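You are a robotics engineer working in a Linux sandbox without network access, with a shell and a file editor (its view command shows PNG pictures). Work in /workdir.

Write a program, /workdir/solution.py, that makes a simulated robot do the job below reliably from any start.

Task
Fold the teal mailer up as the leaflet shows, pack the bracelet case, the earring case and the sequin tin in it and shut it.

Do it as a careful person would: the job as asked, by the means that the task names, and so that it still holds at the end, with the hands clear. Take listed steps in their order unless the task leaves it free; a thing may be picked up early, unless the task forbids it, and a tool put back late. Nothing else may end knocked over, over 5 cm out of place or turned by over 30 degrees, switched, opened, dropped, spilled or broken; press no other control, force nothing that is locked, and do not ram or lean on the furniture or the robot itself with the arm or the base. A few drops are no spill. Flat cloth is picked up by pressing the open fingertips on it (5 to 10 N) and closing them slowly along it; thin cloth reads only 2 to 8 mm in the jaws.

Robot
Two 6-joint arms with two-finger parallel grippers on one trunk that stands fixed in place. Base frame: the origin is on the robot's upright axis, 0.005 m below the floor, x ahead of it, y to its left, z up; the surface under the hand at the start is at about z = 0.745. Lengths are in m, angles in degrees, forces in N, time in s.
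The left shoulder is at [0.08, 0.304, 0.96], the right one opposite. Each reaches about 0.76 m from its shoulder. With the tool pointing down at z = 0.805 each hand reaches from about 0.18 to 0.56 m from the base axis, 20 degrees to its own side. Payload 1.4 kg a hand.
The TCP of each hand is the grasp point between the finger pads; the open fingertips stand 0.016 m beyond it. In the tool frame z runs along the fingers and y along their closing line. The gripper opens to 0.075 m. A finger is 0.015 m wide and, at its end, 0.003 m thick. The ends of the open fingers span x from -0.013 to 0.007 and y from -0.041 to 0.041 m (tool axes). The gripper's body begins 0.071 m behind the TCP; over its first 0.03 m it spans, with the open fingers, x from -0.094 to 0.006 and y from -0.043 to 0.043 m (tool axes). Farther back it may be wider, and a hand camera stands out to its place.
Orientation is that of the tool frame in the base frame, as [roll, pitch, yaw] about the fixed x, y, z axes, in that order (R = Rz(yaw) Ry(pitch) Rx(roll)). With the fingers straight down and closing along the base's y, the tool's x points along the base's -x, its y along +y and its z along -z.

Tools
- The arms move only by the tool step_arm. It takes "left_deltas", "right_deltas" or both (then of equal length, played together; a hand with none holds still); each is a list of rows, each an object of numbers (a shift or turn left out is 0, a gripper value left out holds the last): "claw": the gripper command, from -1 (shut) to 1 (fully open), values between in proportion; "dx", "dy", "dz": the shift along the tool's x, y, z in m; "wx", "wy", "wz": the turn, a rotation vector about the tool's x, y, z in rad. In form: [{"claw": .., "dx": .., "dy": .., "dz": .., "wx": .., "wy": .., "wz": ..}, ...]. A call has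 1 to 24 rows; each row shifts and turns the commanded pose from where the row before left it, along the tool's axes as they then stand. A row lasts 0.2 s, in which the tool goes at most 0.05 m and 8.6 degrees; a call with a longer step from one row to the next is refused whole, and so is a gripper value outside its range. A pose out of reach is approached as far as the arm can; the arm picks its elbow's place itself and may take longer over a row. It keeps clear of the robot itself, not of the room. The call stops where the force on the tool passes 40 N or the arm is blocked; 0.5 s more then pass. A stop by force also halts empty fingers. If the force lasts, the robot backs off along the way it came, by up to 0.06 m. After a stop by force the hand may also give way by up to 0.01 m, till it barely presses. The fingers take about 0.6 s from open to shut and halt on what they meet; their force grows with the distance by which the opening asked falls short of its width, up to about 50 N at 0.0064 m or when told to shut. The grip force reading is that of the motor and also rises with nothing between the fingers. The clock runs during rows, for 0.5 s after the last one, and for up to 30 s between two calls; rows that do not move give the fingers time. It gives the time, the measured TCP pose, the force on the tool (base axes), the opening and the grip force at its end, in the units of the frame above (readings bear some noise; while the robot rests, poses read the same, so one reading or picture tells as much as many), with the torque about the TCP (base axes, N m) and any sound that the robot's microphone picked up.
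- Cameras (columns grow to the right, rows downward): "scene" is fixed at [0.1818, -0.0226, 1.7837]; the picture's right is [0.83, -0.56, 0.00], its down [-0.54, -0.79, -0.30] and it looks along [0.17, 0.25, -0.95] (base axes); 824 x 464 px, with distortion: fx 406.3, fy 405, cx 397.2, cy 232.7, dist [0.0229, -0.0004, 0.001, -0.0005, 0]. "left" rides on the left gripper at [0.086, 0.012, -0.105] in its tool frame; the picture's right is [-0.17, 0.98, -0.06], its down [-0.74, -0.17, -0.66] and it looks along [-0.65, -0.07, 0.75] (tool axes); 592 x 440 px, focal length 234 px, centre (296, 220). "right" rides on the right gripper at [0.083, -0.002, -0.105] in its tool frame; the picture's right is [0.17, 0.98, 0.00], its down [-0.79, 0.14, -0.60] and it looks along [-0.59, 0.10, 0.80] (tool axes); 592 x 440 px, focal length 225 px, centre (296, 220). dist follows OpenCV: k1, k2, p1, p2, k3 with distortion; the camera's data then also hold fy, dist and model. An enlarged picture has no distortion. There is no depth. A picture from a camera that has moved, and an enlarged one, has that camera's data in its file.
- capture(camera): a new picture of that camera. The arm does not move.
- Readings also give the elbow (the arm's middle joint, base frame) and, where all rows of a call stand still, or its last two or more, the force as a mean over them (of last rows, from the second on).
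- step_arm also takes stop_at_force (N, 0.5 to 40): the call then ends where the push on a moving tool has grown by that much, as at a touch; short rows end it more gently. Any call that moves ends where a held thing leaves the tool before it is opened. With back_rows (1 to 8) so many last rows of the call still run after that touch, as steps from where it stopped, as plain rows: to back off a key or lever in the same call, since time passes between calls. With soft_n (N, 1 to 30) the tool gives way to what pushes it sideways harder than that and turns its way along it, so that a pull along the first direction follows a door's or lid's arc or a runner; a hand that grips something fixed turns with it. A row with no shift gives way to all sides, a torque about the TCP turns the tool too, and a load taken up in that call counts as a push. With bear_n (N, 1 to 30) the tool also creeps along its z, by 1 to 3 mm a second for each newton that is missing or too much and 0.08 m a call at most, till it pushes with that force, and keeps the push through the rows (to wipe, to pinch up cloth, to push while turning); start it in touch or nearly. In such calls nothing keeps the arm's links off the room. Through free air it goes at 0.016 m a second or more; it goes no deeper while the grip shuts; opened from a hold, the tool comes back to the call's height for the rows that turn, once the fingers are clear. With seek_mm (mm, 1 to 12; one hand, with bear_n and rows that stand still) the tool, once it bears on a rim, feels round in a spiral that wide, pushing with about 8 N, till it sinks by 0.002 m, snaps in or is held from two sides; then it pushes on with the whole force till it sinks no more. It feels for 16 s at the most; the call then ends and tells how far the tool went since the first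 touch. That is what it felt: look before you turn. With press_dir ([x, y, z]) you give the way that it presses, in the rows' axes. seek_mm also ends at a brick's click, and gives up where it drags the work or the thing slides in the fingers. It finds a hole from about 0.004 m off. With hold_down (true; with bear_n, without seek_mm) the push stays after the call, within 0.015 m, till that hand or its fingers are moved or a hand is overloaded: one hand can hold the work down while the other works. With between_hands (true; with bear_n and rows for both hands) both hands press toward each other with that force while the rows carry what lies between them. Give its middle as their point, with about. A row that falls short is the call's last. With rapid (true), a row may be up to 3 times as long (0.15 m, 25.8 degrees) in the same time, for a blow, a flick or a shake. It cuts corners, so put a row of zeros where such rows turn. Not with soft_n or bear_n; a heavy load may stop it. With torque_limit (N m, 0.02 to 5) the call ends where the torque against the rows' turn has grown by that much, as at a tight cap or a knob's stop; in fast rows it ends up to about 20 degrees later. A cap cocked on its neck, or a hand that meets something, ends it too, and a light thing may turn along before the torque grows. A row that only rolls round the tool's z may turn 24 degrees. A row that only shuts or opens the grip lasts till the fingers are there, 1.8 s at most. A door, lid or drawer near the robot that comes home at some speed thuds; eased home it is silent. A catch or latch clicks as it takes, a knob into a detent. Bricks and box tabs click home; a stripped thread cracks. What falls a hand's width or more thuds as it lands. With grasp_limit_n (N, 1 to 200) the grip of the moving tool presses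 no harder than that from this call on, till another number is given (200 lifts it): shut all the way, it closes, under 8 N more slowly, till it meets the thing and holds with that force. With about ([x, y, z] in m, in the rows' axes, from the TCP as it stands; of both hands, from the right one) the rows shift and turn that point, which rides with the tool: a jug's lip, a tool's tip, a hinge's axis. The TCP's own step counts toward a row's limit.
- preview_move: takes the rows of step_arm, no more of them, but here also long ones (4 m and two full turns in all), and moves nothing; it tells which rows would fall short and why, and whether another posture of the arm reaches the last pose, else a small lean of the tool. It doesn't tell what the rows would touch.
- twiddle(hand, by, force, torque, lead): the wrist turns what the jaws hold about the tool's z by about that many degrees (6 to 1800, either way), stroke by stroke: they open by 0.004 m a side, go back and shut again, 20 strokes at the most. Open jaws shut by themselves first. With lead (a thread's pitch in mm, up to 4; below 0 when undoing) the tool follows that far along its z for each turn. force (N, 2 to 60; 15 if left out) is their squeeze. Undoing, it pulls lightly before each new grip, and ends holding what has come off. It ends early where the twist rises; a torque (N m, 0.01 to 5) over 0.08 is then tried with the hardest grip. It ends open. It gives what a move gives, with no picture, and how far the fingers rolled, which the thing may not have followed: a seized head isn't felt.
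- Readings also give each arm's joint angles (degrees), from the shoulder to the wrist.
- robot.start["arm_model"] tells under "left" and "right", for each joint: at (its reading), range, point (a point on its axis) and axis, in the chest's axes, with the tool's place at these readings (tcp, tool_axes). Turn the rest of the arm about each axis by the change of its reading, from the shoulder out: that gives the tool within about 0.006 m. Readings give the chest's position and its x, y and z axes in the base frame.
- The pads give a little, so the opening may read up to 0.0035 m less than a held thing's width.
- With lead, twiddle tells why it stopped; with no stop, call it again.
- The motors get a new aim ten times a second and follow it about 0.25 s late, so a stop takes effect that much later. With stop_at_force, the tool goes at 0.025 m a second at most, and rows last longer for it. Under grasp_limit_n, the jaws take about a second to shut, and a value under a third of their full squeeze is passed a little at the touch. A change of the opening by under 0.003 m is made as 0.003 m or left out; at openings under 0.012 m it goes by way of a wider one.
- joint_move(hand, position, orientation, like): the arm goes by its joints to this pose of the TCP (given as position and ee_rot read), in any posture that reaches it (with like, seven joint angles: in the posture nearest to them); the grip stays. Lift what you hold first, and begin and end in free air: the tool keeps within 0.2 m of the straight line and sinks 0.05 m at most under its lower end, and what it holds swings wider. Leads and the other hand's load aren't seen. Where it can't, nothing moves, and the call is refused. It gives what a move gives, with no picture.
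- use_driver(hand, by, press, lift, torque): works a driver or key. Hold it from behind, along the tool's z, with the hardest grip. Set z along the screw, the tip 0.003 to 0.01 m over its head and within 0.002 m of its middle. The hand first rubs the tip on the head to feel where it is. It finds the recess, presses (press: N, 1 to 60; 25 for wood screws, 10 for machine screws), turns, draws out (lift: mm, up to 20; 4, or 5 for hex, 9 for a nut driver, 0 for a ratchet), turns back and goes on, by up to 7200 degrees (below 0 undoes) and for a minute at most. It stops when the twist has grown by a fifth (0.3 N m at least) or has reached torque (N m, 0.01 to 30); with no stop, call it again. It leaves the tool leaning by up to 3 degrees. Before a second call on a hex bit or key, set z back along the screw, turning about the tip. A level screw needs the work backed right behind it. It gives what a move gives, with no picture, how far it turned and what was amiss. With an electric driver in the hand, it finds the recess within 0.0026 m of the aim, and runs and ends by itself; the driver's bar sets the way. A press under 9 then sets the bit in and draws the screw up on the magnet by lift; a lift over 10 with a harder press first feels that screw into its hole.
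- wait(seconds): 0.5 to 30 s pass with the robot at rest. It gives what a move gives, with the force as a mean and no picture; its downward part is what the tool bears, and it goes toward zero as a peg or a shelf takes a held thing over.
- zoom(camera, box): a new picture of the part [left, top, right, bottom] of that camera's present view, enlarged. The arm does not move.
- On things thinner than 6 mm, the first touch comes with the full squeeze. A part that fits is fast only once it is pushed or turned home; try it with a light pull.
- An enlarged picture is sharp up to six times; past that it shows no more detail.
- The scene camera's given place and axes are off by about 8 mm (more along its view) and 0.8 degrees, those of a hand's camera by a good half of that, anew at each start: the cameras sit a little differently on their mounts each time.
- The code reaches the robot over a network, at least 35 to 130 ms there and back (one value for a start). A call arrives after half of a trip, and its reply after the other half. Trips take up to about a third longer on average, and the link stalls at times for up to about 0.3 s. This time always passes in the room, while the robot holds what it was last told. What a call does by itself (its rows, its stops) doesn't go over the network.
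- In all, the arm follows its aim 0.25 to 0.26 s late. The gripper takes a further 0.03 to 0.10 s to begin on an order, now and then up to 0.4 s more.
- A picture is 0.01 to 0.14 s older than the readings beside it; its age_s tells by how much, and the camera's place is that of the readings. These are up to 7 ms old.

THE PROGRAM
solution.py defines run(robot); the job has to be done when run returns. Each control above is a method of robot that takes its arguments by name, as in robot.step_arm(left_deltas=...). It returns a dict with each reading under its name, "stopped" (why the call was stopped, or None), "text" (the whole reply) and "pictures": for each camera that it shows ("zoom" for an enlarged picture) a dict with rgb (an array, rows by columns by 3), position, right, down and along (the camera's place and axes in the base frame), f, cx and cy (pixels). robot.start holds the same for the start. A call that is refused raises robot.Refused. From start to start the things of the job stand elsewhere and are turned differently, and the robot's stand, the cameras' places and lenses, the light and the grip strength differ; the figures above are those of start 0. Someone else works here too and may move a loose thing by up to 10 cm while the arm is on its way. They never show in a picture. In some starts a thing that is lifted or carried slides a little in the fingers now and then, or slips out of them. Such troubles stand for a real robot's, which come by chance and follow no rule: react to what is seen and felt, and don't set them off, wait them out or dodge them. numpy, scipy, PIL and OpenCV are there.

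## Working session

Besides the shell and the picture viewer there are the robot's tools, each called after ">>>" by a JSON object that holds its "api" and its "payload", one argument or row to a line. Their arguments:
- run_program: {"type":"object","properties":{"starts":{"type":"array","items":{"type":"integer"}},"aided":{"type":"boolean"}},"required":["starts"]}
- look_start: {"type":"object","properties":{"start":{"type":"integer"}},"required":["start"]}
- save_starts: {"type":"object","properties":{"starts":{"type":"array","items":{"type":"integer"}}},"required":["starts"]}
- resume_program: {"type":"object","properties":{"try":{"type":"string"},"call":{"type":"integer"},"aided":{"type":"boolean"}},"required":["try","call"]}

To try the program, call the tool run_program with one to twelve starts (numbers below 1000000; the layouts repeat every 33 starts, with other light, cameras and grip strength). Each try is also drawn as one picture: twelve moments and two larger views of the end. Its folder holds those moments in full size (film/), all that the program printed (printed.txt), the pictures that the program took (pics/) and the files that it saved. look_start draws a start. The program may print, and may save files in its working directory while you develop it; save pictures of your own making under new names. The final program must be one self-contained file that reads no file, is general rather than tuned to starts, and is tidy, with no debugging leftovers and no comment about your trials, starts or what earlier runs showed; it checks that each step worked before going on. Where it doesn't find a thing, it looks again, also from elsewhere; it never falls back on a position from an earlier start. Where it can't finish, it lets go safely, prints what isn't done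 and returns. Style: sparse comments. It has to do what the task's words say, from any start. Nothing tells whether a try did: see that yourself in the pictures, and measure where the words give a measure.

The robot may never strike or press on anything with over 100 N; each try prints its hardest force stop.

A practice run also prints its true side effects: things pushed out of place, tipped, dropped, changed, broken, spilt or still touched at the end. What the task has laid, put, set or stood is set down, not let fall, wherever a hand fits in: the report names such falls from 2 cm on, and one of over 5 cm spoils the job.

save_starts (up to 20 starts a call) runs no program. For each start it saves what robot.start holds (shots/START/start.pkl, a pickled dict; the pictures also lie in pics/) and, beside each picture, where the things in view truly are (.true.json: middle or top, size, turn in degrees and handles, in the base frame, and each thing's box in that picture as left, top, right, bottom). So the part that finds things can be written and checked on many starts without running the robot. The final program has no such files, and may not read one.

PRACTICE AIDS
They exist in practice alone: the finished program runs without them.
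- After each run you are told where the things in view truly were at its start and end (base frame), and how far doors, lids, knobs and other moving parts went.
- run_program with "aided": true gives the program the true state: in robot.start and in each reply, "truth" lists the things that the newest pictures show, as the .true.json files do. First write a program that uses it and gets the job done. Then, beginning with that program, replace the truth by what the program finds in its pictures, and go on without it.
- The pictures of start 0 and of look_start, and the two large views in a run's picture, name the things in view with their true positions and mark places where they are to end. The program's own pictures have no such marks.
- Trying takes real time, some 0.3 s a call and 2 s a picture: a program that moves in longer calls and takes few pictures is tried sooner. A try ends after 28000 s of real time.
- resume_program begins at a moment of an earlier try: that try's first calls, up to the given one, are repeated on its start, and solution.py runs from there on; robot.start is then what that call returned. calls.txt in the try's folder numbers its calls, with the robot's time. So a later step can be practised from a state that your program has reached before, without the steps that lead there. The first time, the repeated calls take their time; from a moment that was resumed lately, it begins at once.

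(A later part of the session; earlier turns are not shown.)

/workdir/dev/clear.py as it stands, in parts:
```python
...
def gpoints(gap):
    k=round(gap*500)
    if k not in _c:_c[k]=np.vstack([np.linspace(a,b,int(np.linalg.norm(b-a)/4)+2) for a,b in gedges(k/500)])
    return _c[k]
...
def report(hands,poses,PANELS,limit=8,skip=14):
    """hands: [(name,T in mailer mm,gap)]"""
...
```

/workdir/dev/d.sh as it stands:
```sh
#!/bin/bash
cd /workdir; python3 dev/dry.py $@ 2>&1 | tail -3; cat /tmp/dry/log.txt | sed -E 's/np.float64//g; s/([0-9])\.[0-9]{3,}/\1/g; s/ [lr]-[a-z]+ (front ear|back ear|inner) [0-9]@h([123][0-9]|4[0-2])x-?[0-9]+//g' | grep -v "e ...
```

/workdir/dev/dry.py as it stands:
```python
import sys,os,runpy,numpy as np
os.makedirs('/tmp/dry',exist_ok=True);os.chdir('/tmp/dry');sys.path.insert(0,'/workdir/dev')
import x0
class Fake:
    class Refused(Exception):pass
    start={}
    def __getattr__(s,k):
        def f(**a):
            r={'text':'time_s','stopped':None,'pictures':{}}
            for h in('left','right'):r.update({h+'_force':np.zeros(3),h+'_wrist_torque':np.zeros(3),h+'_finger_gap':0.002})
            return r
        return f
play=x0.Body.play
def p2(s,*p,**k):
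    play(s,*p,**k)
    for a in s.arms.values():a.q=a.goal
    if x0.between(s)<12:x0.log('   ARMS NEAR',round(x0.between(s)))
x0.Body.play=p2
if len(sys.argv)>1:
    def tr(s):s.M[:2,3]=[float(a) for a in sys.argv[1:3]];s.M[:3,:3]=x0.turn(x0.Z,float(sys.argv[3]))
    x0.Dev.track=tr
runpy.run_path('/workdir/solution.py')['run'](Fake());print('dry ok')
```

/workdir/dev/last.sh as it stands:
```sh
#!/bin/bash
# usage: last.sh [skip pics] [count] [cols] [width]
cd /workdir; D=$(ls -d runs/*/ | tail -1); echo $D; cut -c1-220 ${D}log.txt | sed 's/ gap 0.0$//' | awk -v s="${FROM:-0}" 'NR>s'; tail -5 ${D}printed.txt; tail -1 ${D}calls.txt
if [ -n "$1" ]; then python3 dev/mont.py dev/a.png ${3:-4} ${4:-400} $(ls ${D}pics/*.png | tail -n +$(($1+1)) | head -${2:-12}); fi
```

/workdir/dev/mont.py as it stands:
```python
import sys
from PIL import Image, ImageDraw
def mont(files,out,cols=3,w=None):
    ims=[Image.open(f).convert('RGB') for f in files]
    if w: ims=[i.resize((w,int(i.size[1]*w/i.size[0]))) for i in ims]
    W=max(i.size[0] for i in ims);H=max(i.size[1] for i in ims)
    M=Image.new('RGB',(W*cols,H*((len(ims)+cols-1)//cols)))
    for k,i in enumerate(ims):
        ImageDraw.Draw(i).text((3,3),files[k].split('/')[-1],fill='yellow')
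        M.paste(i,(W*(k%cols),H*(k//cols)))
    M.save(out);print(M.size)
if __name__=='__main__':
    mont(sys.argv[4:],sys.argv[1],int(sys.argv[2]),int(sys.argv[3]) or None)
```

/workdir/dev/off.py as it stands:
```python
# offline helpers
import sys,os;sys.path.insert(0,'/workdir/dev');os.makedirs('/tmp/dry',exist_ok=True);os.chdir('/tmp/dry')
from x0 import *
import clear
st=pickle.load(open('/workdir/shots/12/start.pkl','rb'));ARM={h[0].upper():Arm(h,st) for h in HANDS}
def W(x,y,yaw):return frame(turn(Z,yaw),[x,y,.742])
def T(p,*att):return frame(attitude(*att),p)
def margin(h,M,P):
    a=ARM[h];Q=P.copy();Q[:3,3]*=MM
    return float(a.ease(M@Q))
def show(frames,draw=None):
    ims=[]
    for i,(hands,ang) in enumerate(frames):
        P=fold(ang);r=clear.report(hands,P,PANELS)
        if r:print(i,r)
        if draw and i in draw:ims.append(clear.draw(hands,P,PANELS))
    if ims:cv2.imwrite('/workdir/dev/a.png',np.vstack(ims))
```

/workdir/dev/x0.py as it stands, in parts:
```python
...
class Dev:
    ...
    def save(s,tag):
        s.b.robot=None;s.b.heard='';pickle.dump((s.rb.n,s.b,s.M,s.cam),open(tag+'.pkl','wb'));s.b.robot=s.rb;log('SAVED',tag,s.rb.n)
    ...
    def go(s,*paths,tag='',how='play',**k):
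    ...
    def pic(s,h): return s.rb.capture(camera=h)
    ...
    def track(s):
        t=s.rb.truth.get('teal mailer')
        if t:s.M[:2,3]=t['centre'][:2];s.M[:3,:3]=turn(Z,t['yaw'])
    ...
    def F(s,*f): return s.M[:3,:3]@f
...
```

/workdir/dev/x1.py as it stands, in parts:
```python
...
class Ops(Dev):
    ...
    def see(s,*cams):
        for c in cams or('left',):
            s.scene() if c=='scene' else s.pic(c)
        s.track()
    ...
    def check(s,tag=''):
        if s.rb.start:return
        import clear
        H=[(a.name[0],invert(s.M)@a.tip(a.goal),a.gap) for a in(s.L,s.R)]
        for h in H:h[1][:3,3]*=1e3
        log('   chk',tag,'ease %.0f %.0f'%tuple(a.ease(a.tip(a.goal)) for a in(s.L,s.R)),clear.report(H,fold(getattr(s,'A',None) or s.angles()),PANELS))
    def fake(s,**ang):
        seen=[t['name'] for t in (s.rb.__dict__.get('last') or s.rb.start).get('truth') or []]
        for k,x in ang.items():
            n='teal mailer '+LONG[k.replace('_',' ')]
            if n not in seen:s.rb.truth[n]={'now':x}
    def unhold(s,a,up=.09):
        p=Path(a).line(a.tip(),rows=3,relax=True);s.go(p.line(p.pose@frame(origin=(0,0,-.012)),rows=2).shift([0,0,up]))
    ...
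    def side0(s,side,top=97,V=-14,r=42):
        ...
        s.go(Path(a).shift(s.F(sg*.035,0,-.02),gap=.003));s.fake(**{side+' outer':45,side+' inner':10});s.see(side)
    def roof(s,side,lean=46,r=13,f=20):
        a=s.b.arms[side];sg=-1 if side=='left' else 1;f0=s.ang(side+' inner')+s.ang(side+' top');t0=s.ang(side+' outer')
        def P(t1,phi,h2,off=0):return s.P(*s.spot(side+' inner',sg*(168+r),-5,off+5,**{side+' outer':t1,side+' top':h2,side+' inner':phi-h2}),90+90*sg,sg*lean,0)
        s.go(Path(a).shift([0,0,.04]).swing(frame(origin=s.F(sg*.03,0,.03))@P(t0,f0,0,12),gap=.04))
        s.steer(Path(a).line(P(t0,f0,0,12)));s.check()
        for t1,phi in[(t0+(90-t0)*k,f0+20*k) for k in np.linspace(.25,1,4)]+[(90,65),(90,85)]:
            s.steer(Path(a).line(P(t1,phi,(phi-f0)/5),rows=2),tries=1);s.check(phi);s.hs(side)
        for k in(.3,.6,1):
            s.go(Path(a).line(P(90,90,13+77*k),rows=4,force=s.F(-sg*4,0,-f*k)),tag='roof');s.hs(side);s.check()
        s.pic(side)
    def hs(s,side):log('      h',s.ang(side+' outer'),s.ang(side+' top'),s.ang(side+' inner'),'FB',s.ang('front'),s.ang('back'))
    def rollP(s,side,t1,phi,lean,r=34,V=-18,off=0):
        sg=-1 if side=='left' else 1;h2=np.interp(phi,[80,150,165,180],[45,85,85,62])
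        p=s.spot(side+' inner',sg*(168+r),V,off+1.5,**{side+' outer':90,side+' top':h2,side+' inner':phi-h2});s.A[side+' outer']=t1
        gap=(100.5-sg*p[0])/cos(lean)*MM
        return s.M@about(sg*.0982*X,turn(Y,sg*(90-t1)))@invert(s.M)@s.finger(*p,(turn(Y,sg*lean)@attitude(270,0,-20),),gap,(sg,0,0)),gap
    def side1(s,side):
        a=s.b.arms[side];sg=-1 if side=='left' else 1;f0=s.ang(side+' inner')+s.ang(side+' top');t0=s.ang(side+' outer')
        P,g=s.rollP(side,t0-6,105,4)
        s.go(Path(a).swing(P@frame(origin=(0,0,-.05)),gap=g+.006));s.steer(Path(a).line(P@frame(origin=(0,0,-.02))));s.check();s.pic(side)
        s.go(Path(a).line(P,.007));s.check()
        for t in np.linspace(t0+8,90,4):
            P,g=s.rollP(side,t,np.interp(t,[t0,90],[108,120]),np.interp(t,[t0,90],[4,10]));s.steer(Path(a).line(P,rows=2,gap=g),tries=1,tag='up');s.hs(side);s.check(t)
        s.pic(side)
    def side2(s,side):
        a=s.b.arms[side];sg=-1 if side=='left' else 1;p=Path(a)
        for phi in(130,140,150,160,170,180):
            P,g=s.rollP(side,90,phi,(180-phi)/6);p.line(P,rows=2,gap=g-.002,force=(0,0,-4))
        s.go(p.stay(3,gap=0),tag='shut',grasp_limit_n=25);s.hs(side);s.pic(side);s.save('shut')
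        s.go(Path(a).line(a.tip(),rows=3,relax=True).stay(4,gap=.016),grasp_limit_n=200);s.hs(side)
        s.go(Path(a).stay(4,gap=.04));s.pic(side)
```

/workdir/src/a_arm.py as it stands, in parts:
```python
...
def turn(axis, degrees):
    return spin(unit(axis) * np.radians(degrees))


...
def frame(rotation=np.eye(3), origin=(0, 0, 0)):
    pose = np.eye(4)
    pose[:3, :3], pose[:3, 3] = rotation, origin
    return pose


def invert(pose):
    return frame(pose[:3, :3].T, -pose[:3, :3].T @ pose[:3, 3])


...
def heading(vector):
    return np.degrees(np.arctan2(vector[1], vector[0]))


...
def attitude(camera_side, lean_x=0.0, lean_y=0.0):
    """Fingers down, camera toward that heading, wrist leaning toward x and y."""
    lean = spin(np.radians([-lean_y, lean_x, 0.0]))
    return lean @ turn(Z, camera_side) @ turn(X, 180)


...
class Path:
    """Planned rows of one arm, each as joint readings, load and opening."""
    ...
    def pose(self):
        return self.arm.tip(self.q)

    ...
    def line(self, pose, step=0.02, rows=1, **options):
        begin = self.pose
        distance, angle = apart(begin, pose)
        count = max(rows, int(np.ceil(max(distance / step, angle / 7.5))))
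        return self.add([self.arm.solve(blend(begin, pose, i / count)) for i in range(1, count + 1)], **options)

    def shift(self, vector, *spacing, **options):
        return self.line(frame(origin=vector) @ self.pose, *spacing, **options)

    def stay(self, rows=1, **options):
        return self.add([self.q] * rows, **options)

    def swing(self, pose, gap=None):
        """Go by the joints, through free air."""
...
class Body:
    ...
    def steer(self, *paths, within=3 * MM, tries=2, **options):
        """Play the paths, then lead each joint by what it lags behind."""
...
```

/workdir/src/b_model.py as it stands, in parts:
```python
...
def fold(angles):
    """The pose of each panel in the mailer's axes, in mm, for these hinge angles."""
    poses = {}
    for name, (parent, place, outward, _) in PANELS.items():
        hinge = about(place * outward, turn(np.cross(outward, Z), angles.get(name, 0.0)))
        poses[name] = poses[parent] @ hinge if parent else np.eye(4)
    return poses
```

```bash
cd /workdir
python3 - <<'E'
s=open('/workdir/dev/x1.py').read()
s=s.replace("P,g=s.rollP(side,t0-6,105,4)","P,g=s.rollP(side,t0-6,95,7)")
s=s.replace("P,g=s.rollP(side,t,np.interp(t,[t0,90],[108,120]),np.interp(t,[t0,90],[4,10]))","P,g=s.rollP(side,t,90,np.interp(t,[t0,90],[9,18]))")
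s=s.replace("for phi in(130,140,150,160,170,180):\n            P,g=s.rollP(side,90,phi,(180-phi)/6)","for phi in(105,120,135,150,160,170,180):\n            P,g=s.rollP(side,90,phi,(180-phi)/5)")
open('/workdir/dev/x1.py','w').write(s)
E
dev/d.sh .42 .13 -94| grep -v '  h '
```

```text
dry ok
   chk  ease 32 54 r-front 7@h66x8
   chk 58.0 ease 43 54 r-front 7@h66x8
   chk 68 ease 50 54 r-front 7@h66x8
   chk 79 ease 49 54 r-front 7@h66x8
   chk 90.0 ease 48 54 r-front 7@h66x8
SAVED shut 380
```

>>> {"api": "resume_program", "payload": {
  "try": "064_start12",
  "call": 365,
  "aided": true
}}

```text
start 12: the program ran to its end; ended at 573 s after 19 calls; force stops 0; side effects: mailer is still touched; picture: runs/067_start12/film.png
truly, at the start (base frame, m): teal mailer middle [0.4, 0.095, 0.742], turned -98.0 degrees; bracelet case middle [0.498, -0.207, 0.758], turned 96.0 degrees; teal mailer inside top [0.404, 0.094, 0.744], turned -98.0 degrees; earring case middle [0.388, -0.193, 0.758], turned 134.0 degrees; sequin tin middle [0.317, -0.218, 0.758], turned -92.0 degrees; teal mailer front wall middle [0.308, 0.107, 0.742], turned to 0.0 degrees (shut 90.0, open 0.0); teal mailer left front ear middle [0.326, 0.228, 0.742], turned to -0.0 degrees (shut 90.0, open 0.0); teal mailer right front ear middle [0.293, -0.014, 0.742], turned to -0.0 degrees (shut 90.0, open 0.0); teal mailer left outer wall middle [0.418, 0.223, 0.742], turned to 0.0 degrees (shut 90.0, open 0.0); teal mailer right outer wall middle [0.383, -0.034, 0.742], turned to 0.0 degrees (shut 90.0, open 0.0); teal mailer back wall middle [0.492, 0.082, 0.742], turned to -0.0 degrees (shut 90.0, open 0.0); teal mailer left wall top middle [0.422, 0.258, 0.742], turned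 to 0.0 degrees (shut 90.0, open 0.0); teal mailer right wall top middle [0.378, -0.069, 0.742], turned to 0.0 degrees (shut 90.0, open 0.0); teal mailer right inner wall middle [0.373, -0.103, 0.742], turned to 0.0 degrees (shut 90.0, open 0.0); order board middle [0.418, -0.208, 0.745], turned -89.0 degrees; teal mailer left inner wall middle [0.427, 0.292, 0.742], turned to 0.0 degrees (shut 90.0, open 0.0)
truly, at the end (base frame, m): teal mailer middle [0.42, 0.13, 0.742], turned -94.0 degrees; bracelet case middle [0.498, -0.207, 0.758], turned 96.0 degrees; teal mailer inside top [0.424, 0.13, 0.744], turned -94.0 degrees; sequin tin middle [0.317, -0.218, 0.758], turned -92.0 degrees; teal mailer left front ear middle [0.389, 0.227, 0.775], turned to 89.6 degrees (shut 90.0, open 0.0); teal mailer left inner wall middle [0.426, 0.221, 0.776], turned to 109.2 degrees (shut 90.0, open 0.0); teal mailer left outer wall middle [0.426, 0.228, 0.774], turned to 89.8 degrees (shut 90.0, open 0.0); teal mailer left wall top middle [0.426, 0.225, 0.806], turned to 69.4 degrees (shut 90.0, open 0.0); teal mailer right back ear middle [0.451, 0.028, 0.775], turned to 81.2 degrees (shut 90.0, open 0.0); teal mailer right front ear middle [0.375, 0.032, 0.775], turned to 77.7 degrees (shut 90.0, open 0.0); teal mailer right outer wall middle [0.411, 0.0, 0.742], turned to 0.0 degrees (shut 90.0, open 0.0); teal mailer back wall middle [0.485, 0.126, 0.774], turned to 83.4 degrees (shut 90.0, open 0.0); teal mailer front wall middle [0.355, 0.134, 0.773], turned to 83.4 degrees (shut 90.0, open 0.0); teal mailer right wall top middle [0.409, -0.035, 0.742], turned to 0.3 degrees (shut 90.0, open 0.0); teal mailer left lid wing middle [0.512, 0.234, 0.863], turned to 0.2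 degrees (shut 90.0, open 0.0); teal mailer lid middle [0.505, 0.124, 0.862], turned to -9.0 degrees (shut 90.0, open 0.0)
truly, parts that move: teal mailer front wall turns from 90 (shut) to 0 (open) degrees: 0 at the start, 0 to 84.4 on the way, 83.4 at the end; teal mailer left front ear turns from 90 (shut) to 0 (open) degrees: -0 at the start, -0 to 89.7 on the way, 89.6 at the end; teal mailer right front ear turns from 90 (shut) to 0 (open) degrees: -0 at the start, -0 to 77.7 on the way, 77.7 at the end; teal mailer left outer wall turns from 90 (shut) to 0 (open) degrees: 0 at the start, 0 to 90.1 on the way, 89.8 at the end; teal mailer right outer wall turns from 90 (shut) to 0 (open) degrees: 0 at the start, 0 to 0 on the way, 0 at the end; teal mailer back wall turns from 90 (shut) to 0 (open) degrees: -0 at the start, -0 to 84.4 on the way, 83.4 at the end; teal mailer left wall top turns from 90 (shut) to 0 (open) degrees: 0 at the start, 0 to 70.8 on the way, 69.4 at the end; teal mailer right wall top turns from 90 (shut) to 0 (open) degrees: 0 at the start, 0 to 0.3 on the way, 0.3 at the end
```

```bash
cd /workdir && dev/last.sh; python3 dev/mont.py dev/a.png 2 592 $(ls $(ls -d runs/*/ | tail -1)pics/*.png | tail -2)
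```

```text
runs/067_start12/
#370 hold r at45,-2,2 err3,-5,-4 F3,-1,26 g 60.0 0.1
  #373 420,130,742 y-94 B=84 F=84 Lbe=82 Lfe=82 Li=50 Lo=50 Lt=52 Rbe=81 Rfe=78
#375 up l at-116,-18,65 err0,0,-3 F-2,3,-3 g 42.0 0.6
      h 57.5 52.1 49.7 FB 83.7 83.7
#376 up l at-104,-18,66 err-2,-0,-2 F-3,3,-1 g 42.0 0.0
      h 67.2 52.0 49.7 FB 83.1 83.1
#377 up l at-92,-18,65 err-2,1,1 F-2,5,-1 g 42.0 0.6
      h 77.8 52.0 49.7 FB 82.9 82.9
#378 up l at-80,-18,62 err-3,0,-0 F-1,1,-2 g 42.0 0.1
      h 86.9 52.0 49.7 FB 82.9 82.9
  #379 420,130,742 y-94 B=83 F=83 Lbe=89 Lfe=89 Li=50 Lo=87 Lt=52 Rbe=81 Rfe=78
#380 shut l at-96,-18,32 err2,-7,-5 F-2,-0,-0 g 8.6 37.3
      h 90.1 70.8 109.3 FB 83.4 83.4
  #381 420,130,742 y-94 B=83 F=83 Lbe=90 Lfe=90 Li=109 Lo=90 Lt=71 Rbe=81 Rfe=78
SAVED shut 381
      h 89.8 69.4 109.2 FB 83.4 83.4
  #384 420,130,742 y-94 B=83 F=83 Lbe=90 Lfe=90 Li=109 Lo=90 Lt=69 Rbe=81 Rfe=78
384 573.4 s capture
(1184, 440)
```

```bash
cd /workdir
cat >> dev/x1.py <<'E'
    def top(s,side,fs=(6,12,20,28),lean=46):
        a=s.b.arms[side];sg=-1 if side=='left' else 1
        P=lambda z:s.P(sg*80,-5,z,90+90*sg,sg*lean,0)
        s.go(Path(a).shift([0,0,.07]).swing(P(100),gap=.04));s.steer(Path(a).line(P(80),.007));s.check()
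        s.go(Path(a).line(P(70),.003))
        for f in fs:s.go(Path(a).stay(3,force=(0,0,-f)).stay(2),tag='top');s.hs(side)
        s.unhold(a,.04);s.pic(side)
E
cat > solution.py <<'E'
import sys;sys.path.insert(0,'/workdir/dev')
from x1 import *
def run(robot):
    s=d=Ops(robot,'067_start12/shut.pkl',384);L,R,F=d.L,d.R,d.F
    d.fake(front=84,tuck=17,left_inner=110,left_top=70,left_outer=90,right_inner=11,back=84,lid=-8,left_back_ear=85,right_back_ear=85,left_front_ear=85,right_front_ear=81)
    s.top('left');s.save('left')
E
dev/d.sh | grep -v '  h '
```

```text
dry ok
   chk  ease 35 54 r-front 7@h66x8
SAVED left 393
```

>>> {"api": "resume_program", "payload": {
  "try": "067_start12",
  "call": 384,
  "aided": true
}}

```text
start 12: the program ran to its end; ended at 591 s after 11 calls; force stops 0; side effects: mailer is still touched; picture: runs/068_start12/film.png
truly, at the start (base frame, m): teal mailer middle [0.4, 0.095, 0.742], turned -98.0 degrees; bracelet case middle [0.498, -0.207, 0.758], turned 96.0 degrees; teal mailer inside top [0.404, 0.094, 0.744], turned -98.0 degrees; earring case middle [0.388, -0.193, 0.758], turned 134.0 degrees; sequin tin middle [0.317, -0.218, 0.758], turned -92.0 degrees; teal mailer front wall middle [0.308, 0.107, 0.742], turned to 0.0 degrees (shut 90.0, open 0.0); teal mailer left front ear middle [0.326, 0.228, 0.742], turned to -0.0 degrees (shut 90.0, open 0.0); teal mailer right front ear middle [0.293, -0.014, 0.742], turned to -0.0 degrees (shut 90.0, open 0.0); teal mailer left outer wall middle [0.418, 0.223, 0.742], turned to 0.0 degrees (shut 90.0, open 0.0); teal mailer right outer wall middle [0.383, -0.034, 0.742], turned to 0.0 degrees (shut 90.0, open 0.0); teal mailer back wall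 middle [0.492, 0.082, 0.742], turned to -0.0 degrees (shut 90.0, open 0.0); teal mailer left wall top middle [0.422, 0.258, 0.742], turned to 0.0 degrees (shut 90.0, open 0.0); teal mailer right wall top middle [0.378, -0.069, 0.742], turned to 0.0 degrees (shut 90.0, open 0.0); teal mailer right inner wall middle [0.373, -0.103, 0.742], turned to 0.0 degrees (shut 90.0, open 0.0); order board middle [0.418, -0.208, 0.745], turned -89.0 degrees; teal mailer left inner wall middle [0.427, 0.292, 0.742], turned to 0.0 degrees (shut 90.0, open 0.0)
truly, at the end (base frame, m): teal mailer middle [0.42, 0.13, 0.742], turned -94.0 degrees; bracelet case middle [0.498, -0.207, 0.758], turned 96.0 degrees; teal mailer inside top [0.424, 0.13, 0.744], turned -94.0 degrees; sequin tin middle [0.317, -0.218, 0.758], turned -92.0 degrees; teal mailer left wall top middle [0.426, 0.225, 0.806], turned to 69.5 degrees (shut 90.0, open 0.0); teal mailer right back ear middle [0.451, 0.029, 0.775], turned to 81.2 degrees (shut 90.0, open 0.0); teal mailer right front ear middle [0.375, 0.032, 0.775], turned to 77.7 degrees (shut 90.0, open 0.0); teal mailer right outer wall middle [0.411, 0.0, 0.742], turned to -0.0 degrees (shut 90.0, open 0.0); teal mailer back wall middle [0.485, 0.126, 0.774], turned to 83.4 degrees (shut 90.0, open 0.0); teal mailer front wall middle [0.355, 0.134, 0.773], turned to 83.4 degrees (shut 90.0, open 0.0); teal mailer left lid wing middle [0.512, 0.234, 0.863], turned to 0.2 degrees (shut 90.0, open 0.0); teal mailer left inner wall middle [0.426, 0.221, 0.776], turned to 108.9 degrees (shut 90.0, open 0.0); teal mailer left outer wall middle [0.426, 0.228, 0.774], turned to 89.8 degrees (shut 90.0, open 0.0); teal mailer left front ear middle [0.389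, 0.227, 0.775], turned to 89.5 degrees (shut 90.0, open 0.0); teal mailer right wall top middle [0.409, -0.035, 0.742], turned to 0.3 degrees (shut 90.0, open 0.0); teal mailer lid middle [0.505, 0.124, 0.862], turned to -9.0 degrees (shut 90.0, open 0.0)
truly, parts that move: teal mailer front wall turns from 90 (shut) to 0 (open) degrees: 0 at the start, 0 to 84.4 on the way, 83.4 at the end; teal mailer left front ear turns from 90 (shut) to 0 (open) degrees: -0 at the start, -0 to 89.7 on the way, 89.5 at the end; teal mailer right front ear turns from 90 (shut) to 0 (open) degrees: -0 at the start, -0 to 77.7 on the way, 77.7 at the end; teal mailer left outer wall turns from 90 (shut) to 0 (open) degrees: 0 at the start, 0 to 90.1 on the way, 89.8 at the end; teal mailer right outer wall turns from 90 (shut) to 0 (open) degrees: 0 at the start, 0 to 0 on the way, -0 at the end; teal mailer back wall turns from 90 (shut) to 0 (open) degrees: -0 at the start, -0 to 84.4 on the way, 83.4 at the end; teal mailer left wall top turns from 90 (shut) to 0 (open) degrees: 0 at the start, 0 to 70.8 on the way, 69.5 at the end; teal mailer right wall top turns from 90 (shut) to 0 (open) degrees: 0 at the start, 0 to 0.3 on the way, 0.3 at the end
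```

```bash
cd /workdir && dev/last.sh; python3 dev/mont.py dev/a.png 2 592 $(ls $(ls -d runs/*/ | tail -1)pics/*.png | tail -2)
```

```text
runs/068_start12/
#390 top l at-80,-5,70 err-2,-0,-3 F-0,2,6 g 39.6 0.1
      h 89.8 69.5 109.0 FB 83.4 83.4
#391 top l at-80,-5,70 err-2,-1,-4 F0,1,12 g 39.6 0.0
      h 89.8 69.6 108.9 FB 83.4 83.4
#392 top l at-80,-5,70 err-3,-1,-6 F1,1,19 g 39.6 0.0
      h 89.8 69.6 108.8 FB 83.4 83.4
#393 top l at-80,-5,70 err-3,-2,-7 F0,2,25 g 39.6 0.1
      h 89.8 69.7 108.7 FB 83.4 83.4
  #395 420,130,742 y-94 B=83 F=83 Lbe=90 Lfe=90 Li=109 Lo=90 Lt=70 Rbe=81 Rfe=78
SAVED left 395
395 591.3 s capture
(1184, 440)
```

```bash
cd /workdir
cat > /tmp/t.py <<'E'
exec(open('/workdir/dev/off.py').read())
from scipy.spatial import cKDTree
import itertools
A={'front':84,'back':84,'lid':-8,'tuck':17,'left outer':90,'left top':90,'left inner':90,'right outer':90,'right top':90,'right inner':90}
for s in HANDS:
    for e in('front','back'):A[f'{s} {e} ear']=88
def d(H):
    W=[clear.gpoints(g)@T[:3,:3].T+T[:3,3] for n,T,g in H];D,i=cKDTree(W[0]).query(W[1]);j=D.argmin();return round(D[j])
def sq(phi,V,li,lv,r=38):
    p=np.array([-91.4+r*np.sin(np.radians(phi))+1,V,64+r*np.cos(np.radians(phi))]);R=turn(Y,li)@attitude(270,0,-lv);n=turn(Y,li)@X
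    g=(p-[-102,0,64])@n;return ('r',frame(R,p-n*g/2),g*MM)
for Vr,gr,V,li,lv in itertools.product((24,),(.008,),(-20,-30),(10,20,30),(20,30,38)):
    o=[]
    for phi in(100,140,180):
        H=[('l',frame(attitude(0,-46,0),[-76,Vr,68]),gr),sq(phi,V,li,lv)];A['left inner']=phi-90;o.append((d(H),clear.report(H,fold(A),PANELS).replace('left ','').split('hands')[0]))
    print(Vr,V,li,lv,[x[0] for x in o],o[-1][1])
E
python3 /tmp/t.py
```

```text
24 -20 10 20 [2, 1, 1] r-outer 4@h40x8 r-top 4@h40x8 
24 -20 10 30 [4, 1, 1] r-outer 4@h48x8 r-top 4@h48x8 
24 -20 10 38 [7, 2, 1] r-front 4@h62x8 r-outer 4@h51x8 r-top 4@h51x8 
24 -20 20 20 [10, 1, 2] r-outer 4@h37x8 r-top 4@h37x8 
24 -20 20 30 [14, 3, 2] r-outer 4@h44x8 r-top 4@h44x8 
24 -20 20 38 [18, 9, 2] r-front 1@h69x8 r-outer 4@h48x8 r-top 4@h48x8 
24 -20 30 20 [18, 6, 2] 
24 -20 30 30 [21, 12, 3] r-front 4@h76x8 r-outer 4@h37x8 r-top 4@h37x8 
24 -20 30 38 [23, 18, 9] r-front 0@h66x8 r-outer 4@h44x8 r-top 4@h44x8 
24 -30 10 20 [4, 2, 1] r-outer 4@h40x8 r-top 4@h40x8 
24 -30 10 30 [4, 1, 1] r-front 4@h55x8 r-outer 4@h48x8 r-top 4@h44x8 
24 -30 10 38 [13, 7, 2] r-front 0@h51x8 r-outer 4@h40x-7 r-top 4@h40x-7 
24 -30 20 20 [15, 2, 1] r-outer 4@h37x8 r-top 4@h37x8 
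24 -30 20 30 [18, 9, 2] r-front 0@h62x8 r-outer 4@h44x8 r-top 4@h44x8 
24 -30 20 38 [17, 16, 8] r-front 0@h62x0 r-outer 5@h48x8 r-top 4@h40x1 
24 -30 30 20 [25, 12, 2] r-front 8@h69x8 
24 -30 30 30 [29, 19, 8] r-front 0@h62x8 r-outer 4@h37x8 r-top 4@h37x8 
24 -30 30 38 [32, 25, 15] r-front 1@h62x0 r-outer 5@h44x8 r-top 4@h40x4 
```

```bash
cd /workdir && cat > solution.py <<'E'
import sys;sys.path.insert(0,'/workdir/dev')
from x1 import *
def run(robot):
    s=d=Ops(robot,'061_start12/shut.pkl');L,R,F=d.L,d.R,d.F
    d.fake(front=81,tuck=17,left_inner=125,left_top=45,left_outer=90,right_inner=11,back=81,lid=-8,left_back_ear=85,right_back_ear=85,left_front_ear=85,right_front_ear=81)
    s.unhold(R,.11);s.go(Path(R).shift(F(.15,0,.03)))
    for l in(-8,-16,-24,-32,-40):
        s.go(Path(L).line(s.P(-95.5,-18,50,turn(Y,-l)@attitude(270,0,-20)),rows=4,force=(0,0,-12)),tag='roll');s.hs('left');s.check(l)
        log('    lean',90-heading((invert(s.M)@L.tip())[[0,2],2]*-1))
    s.pic('left')
    s.go(Path(L).line(L.tip(),rows=3,relax=True).stay(4,gap=.05));s.pic('left')
E
dev/d.sh | grep -v '  h '
```

```text
dry ok
   chk -8 ease 54 26 l-left top 0@h20x3
    lean 8
   chk -16 ease 58 26 l-left outer 2@h17x7 l-left top 0@h20x7
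    lean 16
   chk -24 ease 52 26 l-left top 0@h17x7
    lean 24
   chk -32 ease 45 26 l-left top 1@h20x7
    lean 32
    lean 40
```

>>> {"api": "resume_program", "payload": {
  "try": "061_start12",
  "call": 341,
  "aided": true
}}

```text
start 12: the program ran to its end; ended at 520 s after 10 calls; force stops 0; side effects: mailer left inner is still touched; picture: runs/069_start12/film.png
truly, at the start (base frame, m): teal mailer middle [0.4, 0.095, 0.742], turned -98.0 degrees; bracelet case middle [0.498, -0.207, 0.758], turned 96.0 degrees; teal mailer inside top [0.404, 0.094, 0.744], turned -98.0 degrees; earring case middle [0.388, -0.193, 0.758], turned 134.0 degrees; sequin tin middle [0.317, -0.218, 0.758], turned -92.0 degrees; teal mailer front wall middle [0.308, 0.107, 0.742], turned to 0.0 degrees (shut 90.0, open 0.0); teal mailer left front ear middle [0.326, 0.228, 0.742], turned to -0.0 degrees (shut 90.0, open 0.0); teal mailer right front ear middle [0.293, -0.014, 0.742], turned to -0.0 degrees (shut 90.0, open 0.0); teal mailer left outer wall middle [0.418, 0.223, 0.742], turned to 0.0 degrees (shut 90.0, open 0.0); teal mailer right outer wall middle [0.383, -0.034, 0.742], turned to 0.0 degrees (shut 90.0, open 0.0); teal mailer back wall middle [0.492, 0.082, 0.742], turned to -0.0 degrees (shut 90.0, open 0.0); teal mailer left wall top middle [0.422, 0.258, 0.742], turned to 0.0 degrees (shut 90.0, open 0.0); teal mailer right wall top middle [0.378, -0.069, 0.742], turned to 0.0 degrees (shut 90.0, open 0.0); teal mailer right inner wall middle [0.373, -0.103, 0.742], turned to 0.0 degrees (shut 90.0, open 0.0); order board middle [0.418, -0.208, 0.745], turned -89.0 degrees; teal mailer left inner wall middle [0.427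, 0.292, 0.742], turned to 0.0 degrees (shut 90.0, open 0.0)
truly, at the end (base frame, m): teal mailer middle [0.436, 0.106, 0.742], turned -85.0 degrees; teal mailer inside top [0.44, 0.106, 0.744], turned -85.0 degrees; earring case middle [0.388, -0.193, 0.758], turned 134.0 degrees; sequin tin middle [0.317, -0.218, 0.758], turned -92.0 degrees; teal mailer left wall top middle [0.428, 0.204, 0.808], turned to 43.0 degrees (shut 90.0, open 0.0); teal mailer left inner wall middle [0.43, 0.183, 0.786], turned to 101.9 degrees (shut 90.0, open 0.0); teal mailer left front ear middle [0.39, 0.198, 0.776], turned to 89.1 degrees (shut 90.0, open 0.0); teal mailer left outer wall middle [0.428, 0.205, 0.774], turned to 87.8 degrees (shut 90.0, open 0.0); teal mailer front wall middle [0.37, 0.101, 0.773], turned to 82.4 degrees (shut 90.0, open 0.0); teal mailer back wall middle [0.501, 0.111, 0.774], turned to 82.5 degrees (shut 90.0, open 0.0); teal mailer left lid wing middle [0.514, 0.223, 0.863], turned to 0.2 degrees (shut 90.0, open 0.0); teal mailer right lid wing middle [0.531, 0.003, 0.863], turned to 0.1 degrees (shut 90.0, open 0.0); teal mailer lid middle [0.522, 0.113, 0.862], turned to -8.8 degrees (shut 90.0, open 0.0); teal mailer right inner wall middle [0.451, -0.092, 0.748], turned to 10.9 degrees (shut 90.0, open 0.0); teal mailer right wall top middle [0.449, -0.058, 0.742], turned to 0.3 degrees (shut 90.0, open 0.0); teal mailer right front ear middle [0.405, 0.003, 0.776], turned to 77.7 degrees (shut 90.0, open 0.0)
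truly, parts that move: teal mailer front wall turns from 90 (shut) to 0 (open) degrees: 0 at the start, 0 to 82.4 on the way, 82.4 at the end; teal mailer left front ear turns from 90 (shut) to 0 (open) degrees: -0 at the start, -0 to 92.5 on the way, 89.1 at the end; teal mailer right front ear turns from 90 (shut) to 0 (open) degrees: -0 at the start, -0 to 77.7 on the way, 77.7 at the end; teal mailer left outer wall turns from 90 (shut) to 0 (open) degrees: 0 at the start, 0 to 90.8 on the way, 87.8 at the end; teal mailer right outer wall turns from 90 (shut) to 0 (open) degrees: 0 at the start, 0 to 0 on the way, 0 at the end; teal mailer back wall turns from 90 (shut) to 0 (open) degrees: -0 at the start, -0 to 82.5 on the way, 82.5 at the end; teal mailer left wall top turns from 90 (shut) to 0 (open) degrees: 0 at the start, -1.5 to 60.4 on the way, 43 at the end; teal mailer right wall top turns from 90 (shut) to 0 (open) degrees: 0 at the start, 0 to 0.3 on the way, 0.3 at the end
```

```bash
cd /workdir && dev/last.sh; python3 dev/mont.py dev/a.png 2 592 $(ls $(ls -d runs/*/ | tail -1)pics/*.png | tail -2)
```

```text
runs/069_start12/
#344 roll l at-96,-18,50 err5,-2,-0 F-3,-2,10 g 8.8 60.2
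      h 90.4 58.6 120.9 FB 82.1 82.1
    lean 5.544818741212097
#345 roll l at-96,-18,50 err5,-3,-0 F-6,-2,12 g 10.4 60.0
      h 90.4 60.2 119.4 FB 82.2 82.3
    lean 12.868492476624667
#346 roll l at-96,-18,50 err5,-3,0 F-5,-2,11 g 12.4 60.1
      h 90.4 60.4 119.2 FB 82.3 82.3
    lean 20.74829472274493
#347 roll l at-96,-18,50 err12,-0,-0 F-6,-2,12 g 14.4 59.6
      h 90.4 59.8 119.8 FB 82.3 82.4
    lean 26.972225341938895
#348 roll l at-96,-18,50 err12,-0,0 F-6,-4,14 g 16.8 60.0
      h 90.4 59.6 120.0 FB 82.4 82.5
    lean 35.248269090171625
  #349 436,101,742 y-84 B=82 F=82 L=-9 Lbe=90 Lfe=90 Li=120 Lo=90 Lt=60 Ri=11
  #351 436,106,742 y-85 B=82 F=82 L=-9 Lbe=89 Lfe=89 Li=102 Lo=88 Lt=43 Ri=11
351 520.2 s capture
(1184, 440)
```

```bash
cd /workdir && cat > solution.py <<'E'
import sys;sys.path.insert(0,'/workdir/dev')
from x1 import *
def run(robot):
    s=d=Ops(robot,'068_start12/left.pkl');L,R,F=d.L,d.R,d.F
    d.fake(front=83,tuck=17,left_inner=110,left_top=70,left_outer=90,right_inner=11,back=83,lid=-8,left_back_ear=85,right_back_ear=85,left_front_ear=85,right_front_ear=81)
    s.unhold(R,.11);s.go(Path(R).shift(F(.15,0,.03)))
    P=lambda l,z:s.P(-95.5,-18,z,turn(Y,l)@attitude(270,0,-20))
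    s.steer(Path(L).swing(P(0,85),gap=.03));s.steer(Path(L).line(P(0,47),.008));s.save('around')
    s.go(Path(L).stay(4,gap=0),tag='grip',grasp_limit_n=30);s.hs('left')
    for l in(5,10,16,22):
        s.go(Path(L).line(P(l,47),rows=4,force=(0,0,-12)).stay(2),tag='roll');s.hs('left');s.check(l)
    s.pic('left')
    s.go(Path(L).line(L.tip(),rows=3,relax=True).stay(4,gap=.05),grasp_limit_n=200);s.pic('left')
    s.top('left');s.save('left')
E
dev/d.sh | grep -v '  h '
```

```text
dry ok
SAVED around 399
   chk 5 ease 50 37 l-left outer 1@h20x7 l-left top 0@h20x3
   chk 10 ease 51 37 l-left outer 1@h17x7 l-left top 0@h20x7
   chk 16 ease 53 37 l-left outer 0@h17x7 l-left top 1@h20x7
   chk 22 ease 55 37 l-left outer 2@h17x7 l-left top 1@h20x7
SAVED left 416
```

>>> {"api": "resume_program", "payload": {
  "try": "068_start12",
  "call": 395,
  "aided": true
}}

```text
start 12: the program ran to its end; ended at 630 s after 22 calls; force stops 0; side effects: none; picture: runs/070_start12/film.png
truly, at the start (base frame, m): teal mailer middle [0.4, 0.095, 0.742], turned -98.0 degrees; bracelet case middle [0.498, -0.207, 0.758], turned 96.0 degrees; teal mailer inside top [0.404, 0.094, 0.744], turned -98.0 degrees; earring case middle [0.388, -0.193, 0.758], turned 134.0 degrees; sequin tin middle [0.317, -0.218, 0.758], turned -92.0 degrees; teal mailer front wall middle [0.308, 0.107, 0.742], turned to 0.0 degrees (shut 90.0, open 0.0); teal mailer left front ear middle [0.326, 0.228, 0.742], turned to -0.0 degrees (shut 90.0, open 0.0); teal mailer right front ear middle [0.293, -0.014, 0.742], turned to -0.0 degrees (shut 90.0, open 0.0); teal mailer left outer wall middle [0.418, 0.223, 0.742], turned to 0.0 degrees (shut 90.0, open 0.0); teal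 mailer right outer wall middle [0.383, -0.034, 0.742], turned to 0.0 degrees (shut 90.0, open 0.0); teal mailer back wall middle [0.492, 0.082, 0.742], turned to -0.0 degrees (shut 90.0, open 0.0); teal mailer left wall top middle [0.422, 0.258, 0.742], turned to 0.0 degrees (shut 90.0, open 0.0); teal mailer right wall top middle [0.378, -0.069, 0.742], turned to 0.0 degrees (shut 90.0, open 0.0); teal mailer right inner wall middle [0.373, -0.103, 0.742], turned to 0.0 degrees (shut 90.0, open 0.0); order board middle [0.418, -0.208, 0.745], turned -89.0 degrees; teal mailer left inner wall middle [0.427, 0.292, 0.742], turned to 0.0 degrees (shut 90.0, open 0.0)
truly, at the end (base frame, m): teal mailer middle [0.42, 0.116, 0.742], turned -94.0 degrees; bracelet case middle [0.498, -0.207, 0.758], turned 96.0 degrees; teal mailer inside top [0.423, 0.116, 0.744], turned -94.0 degrees; earring case middle [0.388, -0.193, 0.758], turned 134.0 degrees; sequin tin middle [0.317, -0.218, 0.758], turned -92.0 degrees; teal mailer left wall top middle [0.427, 0.211, 0.806], turned to 76.5 degrees (shut 90.0, open 0.0); teal mailer left lid wing middle [0.503, 0.221, 0.865], turned to 0.2 degrees (shut 90.0, open 0.0); teal mailer left inner wall middle [0.426, 0.207, 0.776], turned to 102.6 degrees (shut 90.0, open 0.0); teal mailer left outer wall middle [0.427, 0.215, 0.774], turned to 89.7 degrees (shut 90.0, open 0.0); teal mailer left front ear middle [0.391, 0.214, 0.773], turned to 89.5 degrees (shut 90.0, open 0.0); teal mailer right lid wing middle [0.487, 0.001, 0.865], turned to 0.1 degrees (shut 90.0, open 0.0); teal mailer lid middle [0.495, 0.111, 0.864], turned to -9.1 degrees (shut 90.0, open 0.0); teal mailer front wall middle [0.357, 0.121, 0.773], turned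 to 87.9 degrees (shut 90.0, open 0.0); teal mailer back wall middle [0.482, 0.112, 0.774], turned to 87.9 degrees (shut 90.0, open 0.0); teal mailer right inner wall middle [0.405, -0.082, 0.748], turned to 10.9 degrees (shut 90.0, open 0.0); teal mailer tuck flap middle [0.502, 0.11, 0.95], turned to 18.6 degrees (shut 90.0, open 0.0)
truly, parts that move: teal mailer front wall turns from 90 (shut) to 0 (open) degrees: 0 at the start, 0 to 87.9 on the way, 87.9 at the end; teal mailer left front ear turns from 90 (shut) to 0 (open) degrees: -0 at the start, -0 to 90.1 on the way, 89.5 at the end; teal mailer right front ear turns from 90 (shut) to 0 (open) degrees: -0 at the start, -0 to 77.7 on the way, 77.7 at the end; teal mailer left outer wall turns from 90 (shut) to 0 (open) degrees: 0 at the start, 0 to 90.4 on the way, 89.7 at the end; teal mailer right outer wall turns from 90 (shut) to 0 (open) degrees: 0 at the start, 0 to 0 on the way, -0 at the end; teal mailer back wall turns from 90 (shut) to 0 (open) degrees: -0 at the start, -0 to 87.9 on the way, 87.9 at the end; teal mailer left wall top turns from 90 (shut) to 0 (open) degrees: 0 at the start, 0 to 81.5 on the way, 76.5 at the end; teal mailer right wall top turns from 90 (shut) to 0 (open) degrees: 0 at the start, 0 to 0.3 on the way, 0.2 at the end
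```

```bash
cd /workdir && dev/last.sh; python3 dev/mont.py dev/a.png 2 592 $(ls $(ls -d runs/*/ | tail -1)pics/*.png | tail -2)
```

```text
runs/070_start12/
SAVED around 399
#400 grip l at-96,-18,47 err-1,-2,-3 F-1,-2,0 g 8.6 29.8
      h 90.0 69.1 110.9 FB 83.3 83.3
#401 roll l at-96,-18,47 err1,-3,-4 F-3,-2,11 g 9.0 32.2
      h 90.4 71.0 109.1 FB 83.3 83.3
#402 roll l at-96,-18,47 err7,-4,-4 F-3,-2,11 g 10.2 31.3
      h 90.4 76.3 103.9 FB 83.4 83.4
  #403 !! heard: click, click
#403 roll l at-96,-18,47 err7,-4,-4 F-3,-3,12 g 12.4 33.2
      h 90.4 80.2 100.1 FB 83.7 83.7
#404 roll l at-96,-18,47 err7,-4,-5 F-5,-3,13 g 14.8 31.8
      h 90.4 81.5 98.8 FB 83.9 83.9
  #405 418,123,742 y-94 B=84 F=84 L=-9 Lfe=90 Li=99 Lo=90 Lt=82 Rfe=78 Ri=11
  #407 420,116,742 y-94 B=87 F=87 L=-9 Lfe=90 Li=103 Lo=90 Lt=76 Rfe=78 Ri=11
#412 top l at-80,-5,70 err-1,0,-3 F2,1,4 g 40.0 0.0
      h 89.7 76.5 102.6 FB 87.7 87.7
#413 top l at-80,-5,70 err-2,1,-4 F1,-0,11 g 40.2 0.1
      h 89.7 76.5 102.6 FB 87.9 87.9
#414 top l at-80,-5,70 err-2,1,-6 F1,1,17 g 40.0 0.1
      h 89.7 76.5 102.6 FB 87.9 87.9
#415 top l at-80,-5,70 err-2,-0,-8 F1,2,24 g 40.0 0.1
      h 89.7 76.5 102.6 FB 87.9 87.9
  #417 420,116,742 y-94 B=88 F=88 L=-9 Lfe=90 Li=103 Lo=90 Lt=76 Rfe=78 Ri=11 T=19
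SAVED left 417
417 630.0 s capture
(1184, 440)
```

```bash
cd /workdir
python3 - <<'E'
s=open('/workdir/dev/x1.py').read()
s=s.replace("""        for k in(.3,.6,1):
            s.go(Path(a).line(P(90,90,13+77*k),rows=4,force=s.F(-sg*4,0,-f*k)),tag='roof');s.hs(side);s.check()
        s.pic(side)
""","""        for k in(.3,.6,1):
            s.go(Path(a).line(P(90,90,13+77*k),rows=4,force=s.F(-sg*4,0,-f*k)),tag='roof');s.hs(side);s.check()
        for i in range(3):s.go(Path(a).stay(10).stay(10,force=s.F(-sg*2,0,-f)));s.hs(side)
        s.pic(side)
        s.go(Path(a).line(a.tip(),rows=4,relax=True).shift(s.F(sg*.01,0,.02),rows=3).shift(s.F(sg*.07,0,0),rows=5).shift(s.F(sg*.01,0,.03)));s.see(side)
        s.fake(**{side+' inner':40,side+' top':48,side+' outer':50})
""").replace("r=13,f=20","r=13,f=27")
i=s.index("    def side2(");j=s.index("    def top(")
s=s[:i]+'''    def side2(s,side):
        a=s.b.arms[side];sg=-1 if side=='left' else 1;p=Path(a)
        for phi in(105,120,135,150,160,170,180):
            P,g=s.rollP(side,90,phi,(180-phi)/5);p.line(P,rows=2,gap=g-.002,force=(0,0,-4))
        s.go(p.stay(3,gap=0),tag='shut',grasp_limit_n=35);s.hs(side);s.pic(side);s.save('shut');s.b.heard=''
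        for l in(6,12,18,24):
            s.go(Path(a).line(s.rollP(side,90,180,-l)[0],rows=4,force=(0,0,-12)).stay(2),tag='roll');s.hs(side);s.check(l)
            if 'click' in s.b.heard:break
        s.go(Path(a).line(a.tip(),rows=3,relax=True).stay(4,gap=.04),grasp_limit_n=200)
        s.go(Path(a).line(Path(a).pose@frame(origin=(0,0,-.05))));s.see(side)
    def wallhold(s,side,f=16):
        a=s.b.arms[side];sg=-1 if side=='left' else 1;P=lambda z:s.P(sg*95,-12,z,270,0,-20)
        s.steer(Path(a).swing(P(90),gap=.03));s.steer(Path(a).line(P(42),.008))
        s.go(Path(a).stay(4,gap=.005).stay(3,force=(0,0,-f)),tag='hold')
'''+s[j:]
s=s.replace("def rollP(s,side,t1,phi,lean,r=34","def rollP(s,side,t1,phi,lean,r=20")
open('/workdir/dev/x1.py','w').write(s)
E
cat > solution.py <<'E'
import sys;sys.path.insert(0,'/workdir/dev')
from x1 import *
def run(robot):
    s=d=Ops(robot,'070_start12/left.pkl');L,R,F=d.L,d.R,d.F
    d.fake(front=88,tuck=17,left_inner=103,left_top=77,left_outer=90,right_inner=11,back=88,lid=-8,left_back_ear=90,right_back_ear=81,left_front_ear=90,right_front_ear=78)
    s.track();s.wallhold('left');s.see('right')
    s.side0('right',r=54);s.save('side0')
    s.roof('right');s.save('roofed');s.side1('right');s.side2('right');s.save('right')
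E
dev/d.sh .42 .116 -94| grep -v '  h '
```

```text
  File "a_arm", line 246, in line
  File "a_arm", line 179, in solve
x0.OutOfReach: the right hand cannot reach [0.402, -0.072, 0.811]
   chk  ease 51 35 l-left outer 1@h23x7 l-left top 0@h27x7
   ARMS NEAR -1
   chk 97 ease 51 3 l-left outer 1@h23x7 l-left top 0@h27x7
SAVED side0 437
```

>>> {"api": "resume_program", "payload": {
  "try": "070_start12",
  "call": 417,
  "aided": true
}}

```text
start 12: the program crashed; ended at 665 s after 22 calls; force stops 0; side effects: mailer left side is still touched; mailer left inner is still touched; picture: runs/071_start12/film.png
truly, at the start (base frame, m): teal mailer middle [0.4, 0.095, 0.742], turned -98.0 degrees; bracelet case middle [0.498, -0.207, 0.758], turned 96.0 degrees; teal mailer inside top [0.404, 0.094, 0.744], turned -98.0 degrees; earring case middle [0.388, -0.193, 0.758], turned 134.0 degrees; sequin tin middle [0.317, -0.218, 0.758], turned -92.0 degrees; teal mailer front wall middle [0.308, 0.107, 0.742], turned to 0.0 degrees (shut 90.0, open 0.0); teal mailer left front ear middle [0.326, 0.228, 0.742], turned to -0.0 degrees (shut 90.0, open 0.0); teal mailer right front ear middle [0.293, -0.014, 0.742], turned to -0.0 degrees (shut 90.0, open 0.0); teal mailer left outer wall middle [0.418, 0.223, 0.742], turned to 0.0 degrees (shut 90.0, open 0.0); teal mailer right outer wall middle [0.383, -0.034, 0.742], turned to 0.0 degrees (shut 90.0, open 0.0); teal mailer back wall middle [0.492, 0.082, 0.742], turned to -0.0 degrees (shut 90.0, open 0.0); teal mailer left wall top middle [0.422, 0.258, 0.742], turned to 0.0 degrees (shut 90.0, open 0.0); teal mailer right wall top middle [0.378, -0.069, 0.742], turned to 0.0 degrees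 (shut 90.0, open 0.0); teal mailer right inner wall middle [0.373, -0.103, 0.742], turned to 0.0 degrees (shut 90.0, open 0.0); order board middle [0.418, -0.208, 0.745], turned -89.0 degrees; teal mailer left inner wall middle [0.427, 0.292, 0.742], turned to 0.0 degrees (shut 90.0, open 0.0)
truly, at the end (base frame, m): teal mailer middle [0.418, 0.115, 0.742], turned -95.0 degrees; bracelet case middle [0.498, -0.207, 0.758], turned 96.0 degrees; teal mailer inside top [0.422, 0.114, 0.744], turned -95.0 degrees; earring case middle [0.388, -0.193, 0.758], turned 134.0 degrees; sequin tin middle [0.317, -0.218, 0.758], turned -92.0 degrees; teal mailer left wall top middle [0.426, 0.209, 0.806], turned to 76.4 degrees (shut 90.0, open 0.0); teal mailer left inner wall middle [0.426, 0.206, 0.776], turned to 103.8 degrees (shut 90.0, open 0.0); teal mailer left outer wall middle [0.426, 0.213, 0.774], turned to 89.8 degrees (shut 90.0, open 0.0); teal mailer right inner wall middle [0.405, -0.052, 0.815], turned to 12.9 degrees (shut 90.0, open 0.0); teal mailer right wall top middle [0.406, -0.033, 0.787], turned to 1.2 degrees (shut 90.0, open 0.0); teal mailer front wall middle [0.356, 0.12, 0.773], turned to 87.7 degrees (shut 90.0, open 0.0); teal mailer right outer wall middle [0.409, -0.007, 0.763], turned to 41.9 degrees (shut 90.0, open 0.0); teal mailer left lid wing middle [0.502, 0.219, 0.865], turned to 0.2 degrees (shut 90.0, open 0.0); teal mailer back wall middle [0.481, 0.11, 0.774], turned to 88.0 degrees (shut 90.0, open 0.0); teal mailer right front ear middle [0.375, 0.02, 0.773], turned to 83.5 degrees (shut 90.0, open 0.0); teal mailer right lid wing middle [0.484, -0.002, 0.865], turned to 0.1 degrees (shut 90.0, open 0.0)
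truly, parts that move: teal mailer front wall turns from 90 (shut) to 0 (open) degrees: 0 at the start, 0 to 88 on the way, 87.7 at the end; teal mailer left front ear turns from 90 (shut) to 0 (open) degrees: -0 at the start, -0 to 90.1 on the way, 89.6 at the end; teal mailer right front ear turns from 90 (shut) to 0 (open) degrees: -0 at the start, -0 to 89.9 on the way, 83.5 at the end; teal mailer left outer wall turns from 90 (shut) to 0 (open) degrees: 0 at the start, 0 to 90.4 on the way, 89.8 at the end; teal mailer right outer wall turns from 90 (shut) to 0 (open) degrees: 0 at the start, 0 to 90.3 on the way, 41.9 at the end; teal mailer back wall turns from 90 (shut) to 0 (open) degrees: -0 at the start, -0 to 88 on the way, 88 at the end; teal mailer left wall top turns from 90 (shut) to 0 (open) degrees: 0 at the start, 0 to 81.5 on the way, 76.4 at the end; teal mailer right wall top turns from 90 (shut) to 0 (open) degrees: 0 at the start, 0 to 12.8 on the way, 1.2 at the end
Traceback (most recent call last):
  File "solution.py", line 8, in run
    s.roof('right');s.save('roofed');s.side1('right');s.side2('right');s.save('right')
    ~~~~~~^^^^^^^^^
  File "/workdir/dev/x1.py", line 216, in roof
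    s.steer(Path(a).line(P(t0,f0,0,12)));s.check()
            ~~~~~~~~~~~~^^^^^^^^^^^^^^^
  File "a_arm", line 246, in line
  File "a_arm", line 179, in solve
x0.OutOfReach: the right hand cannot reach [0.396, -0.075, 0.809]
```

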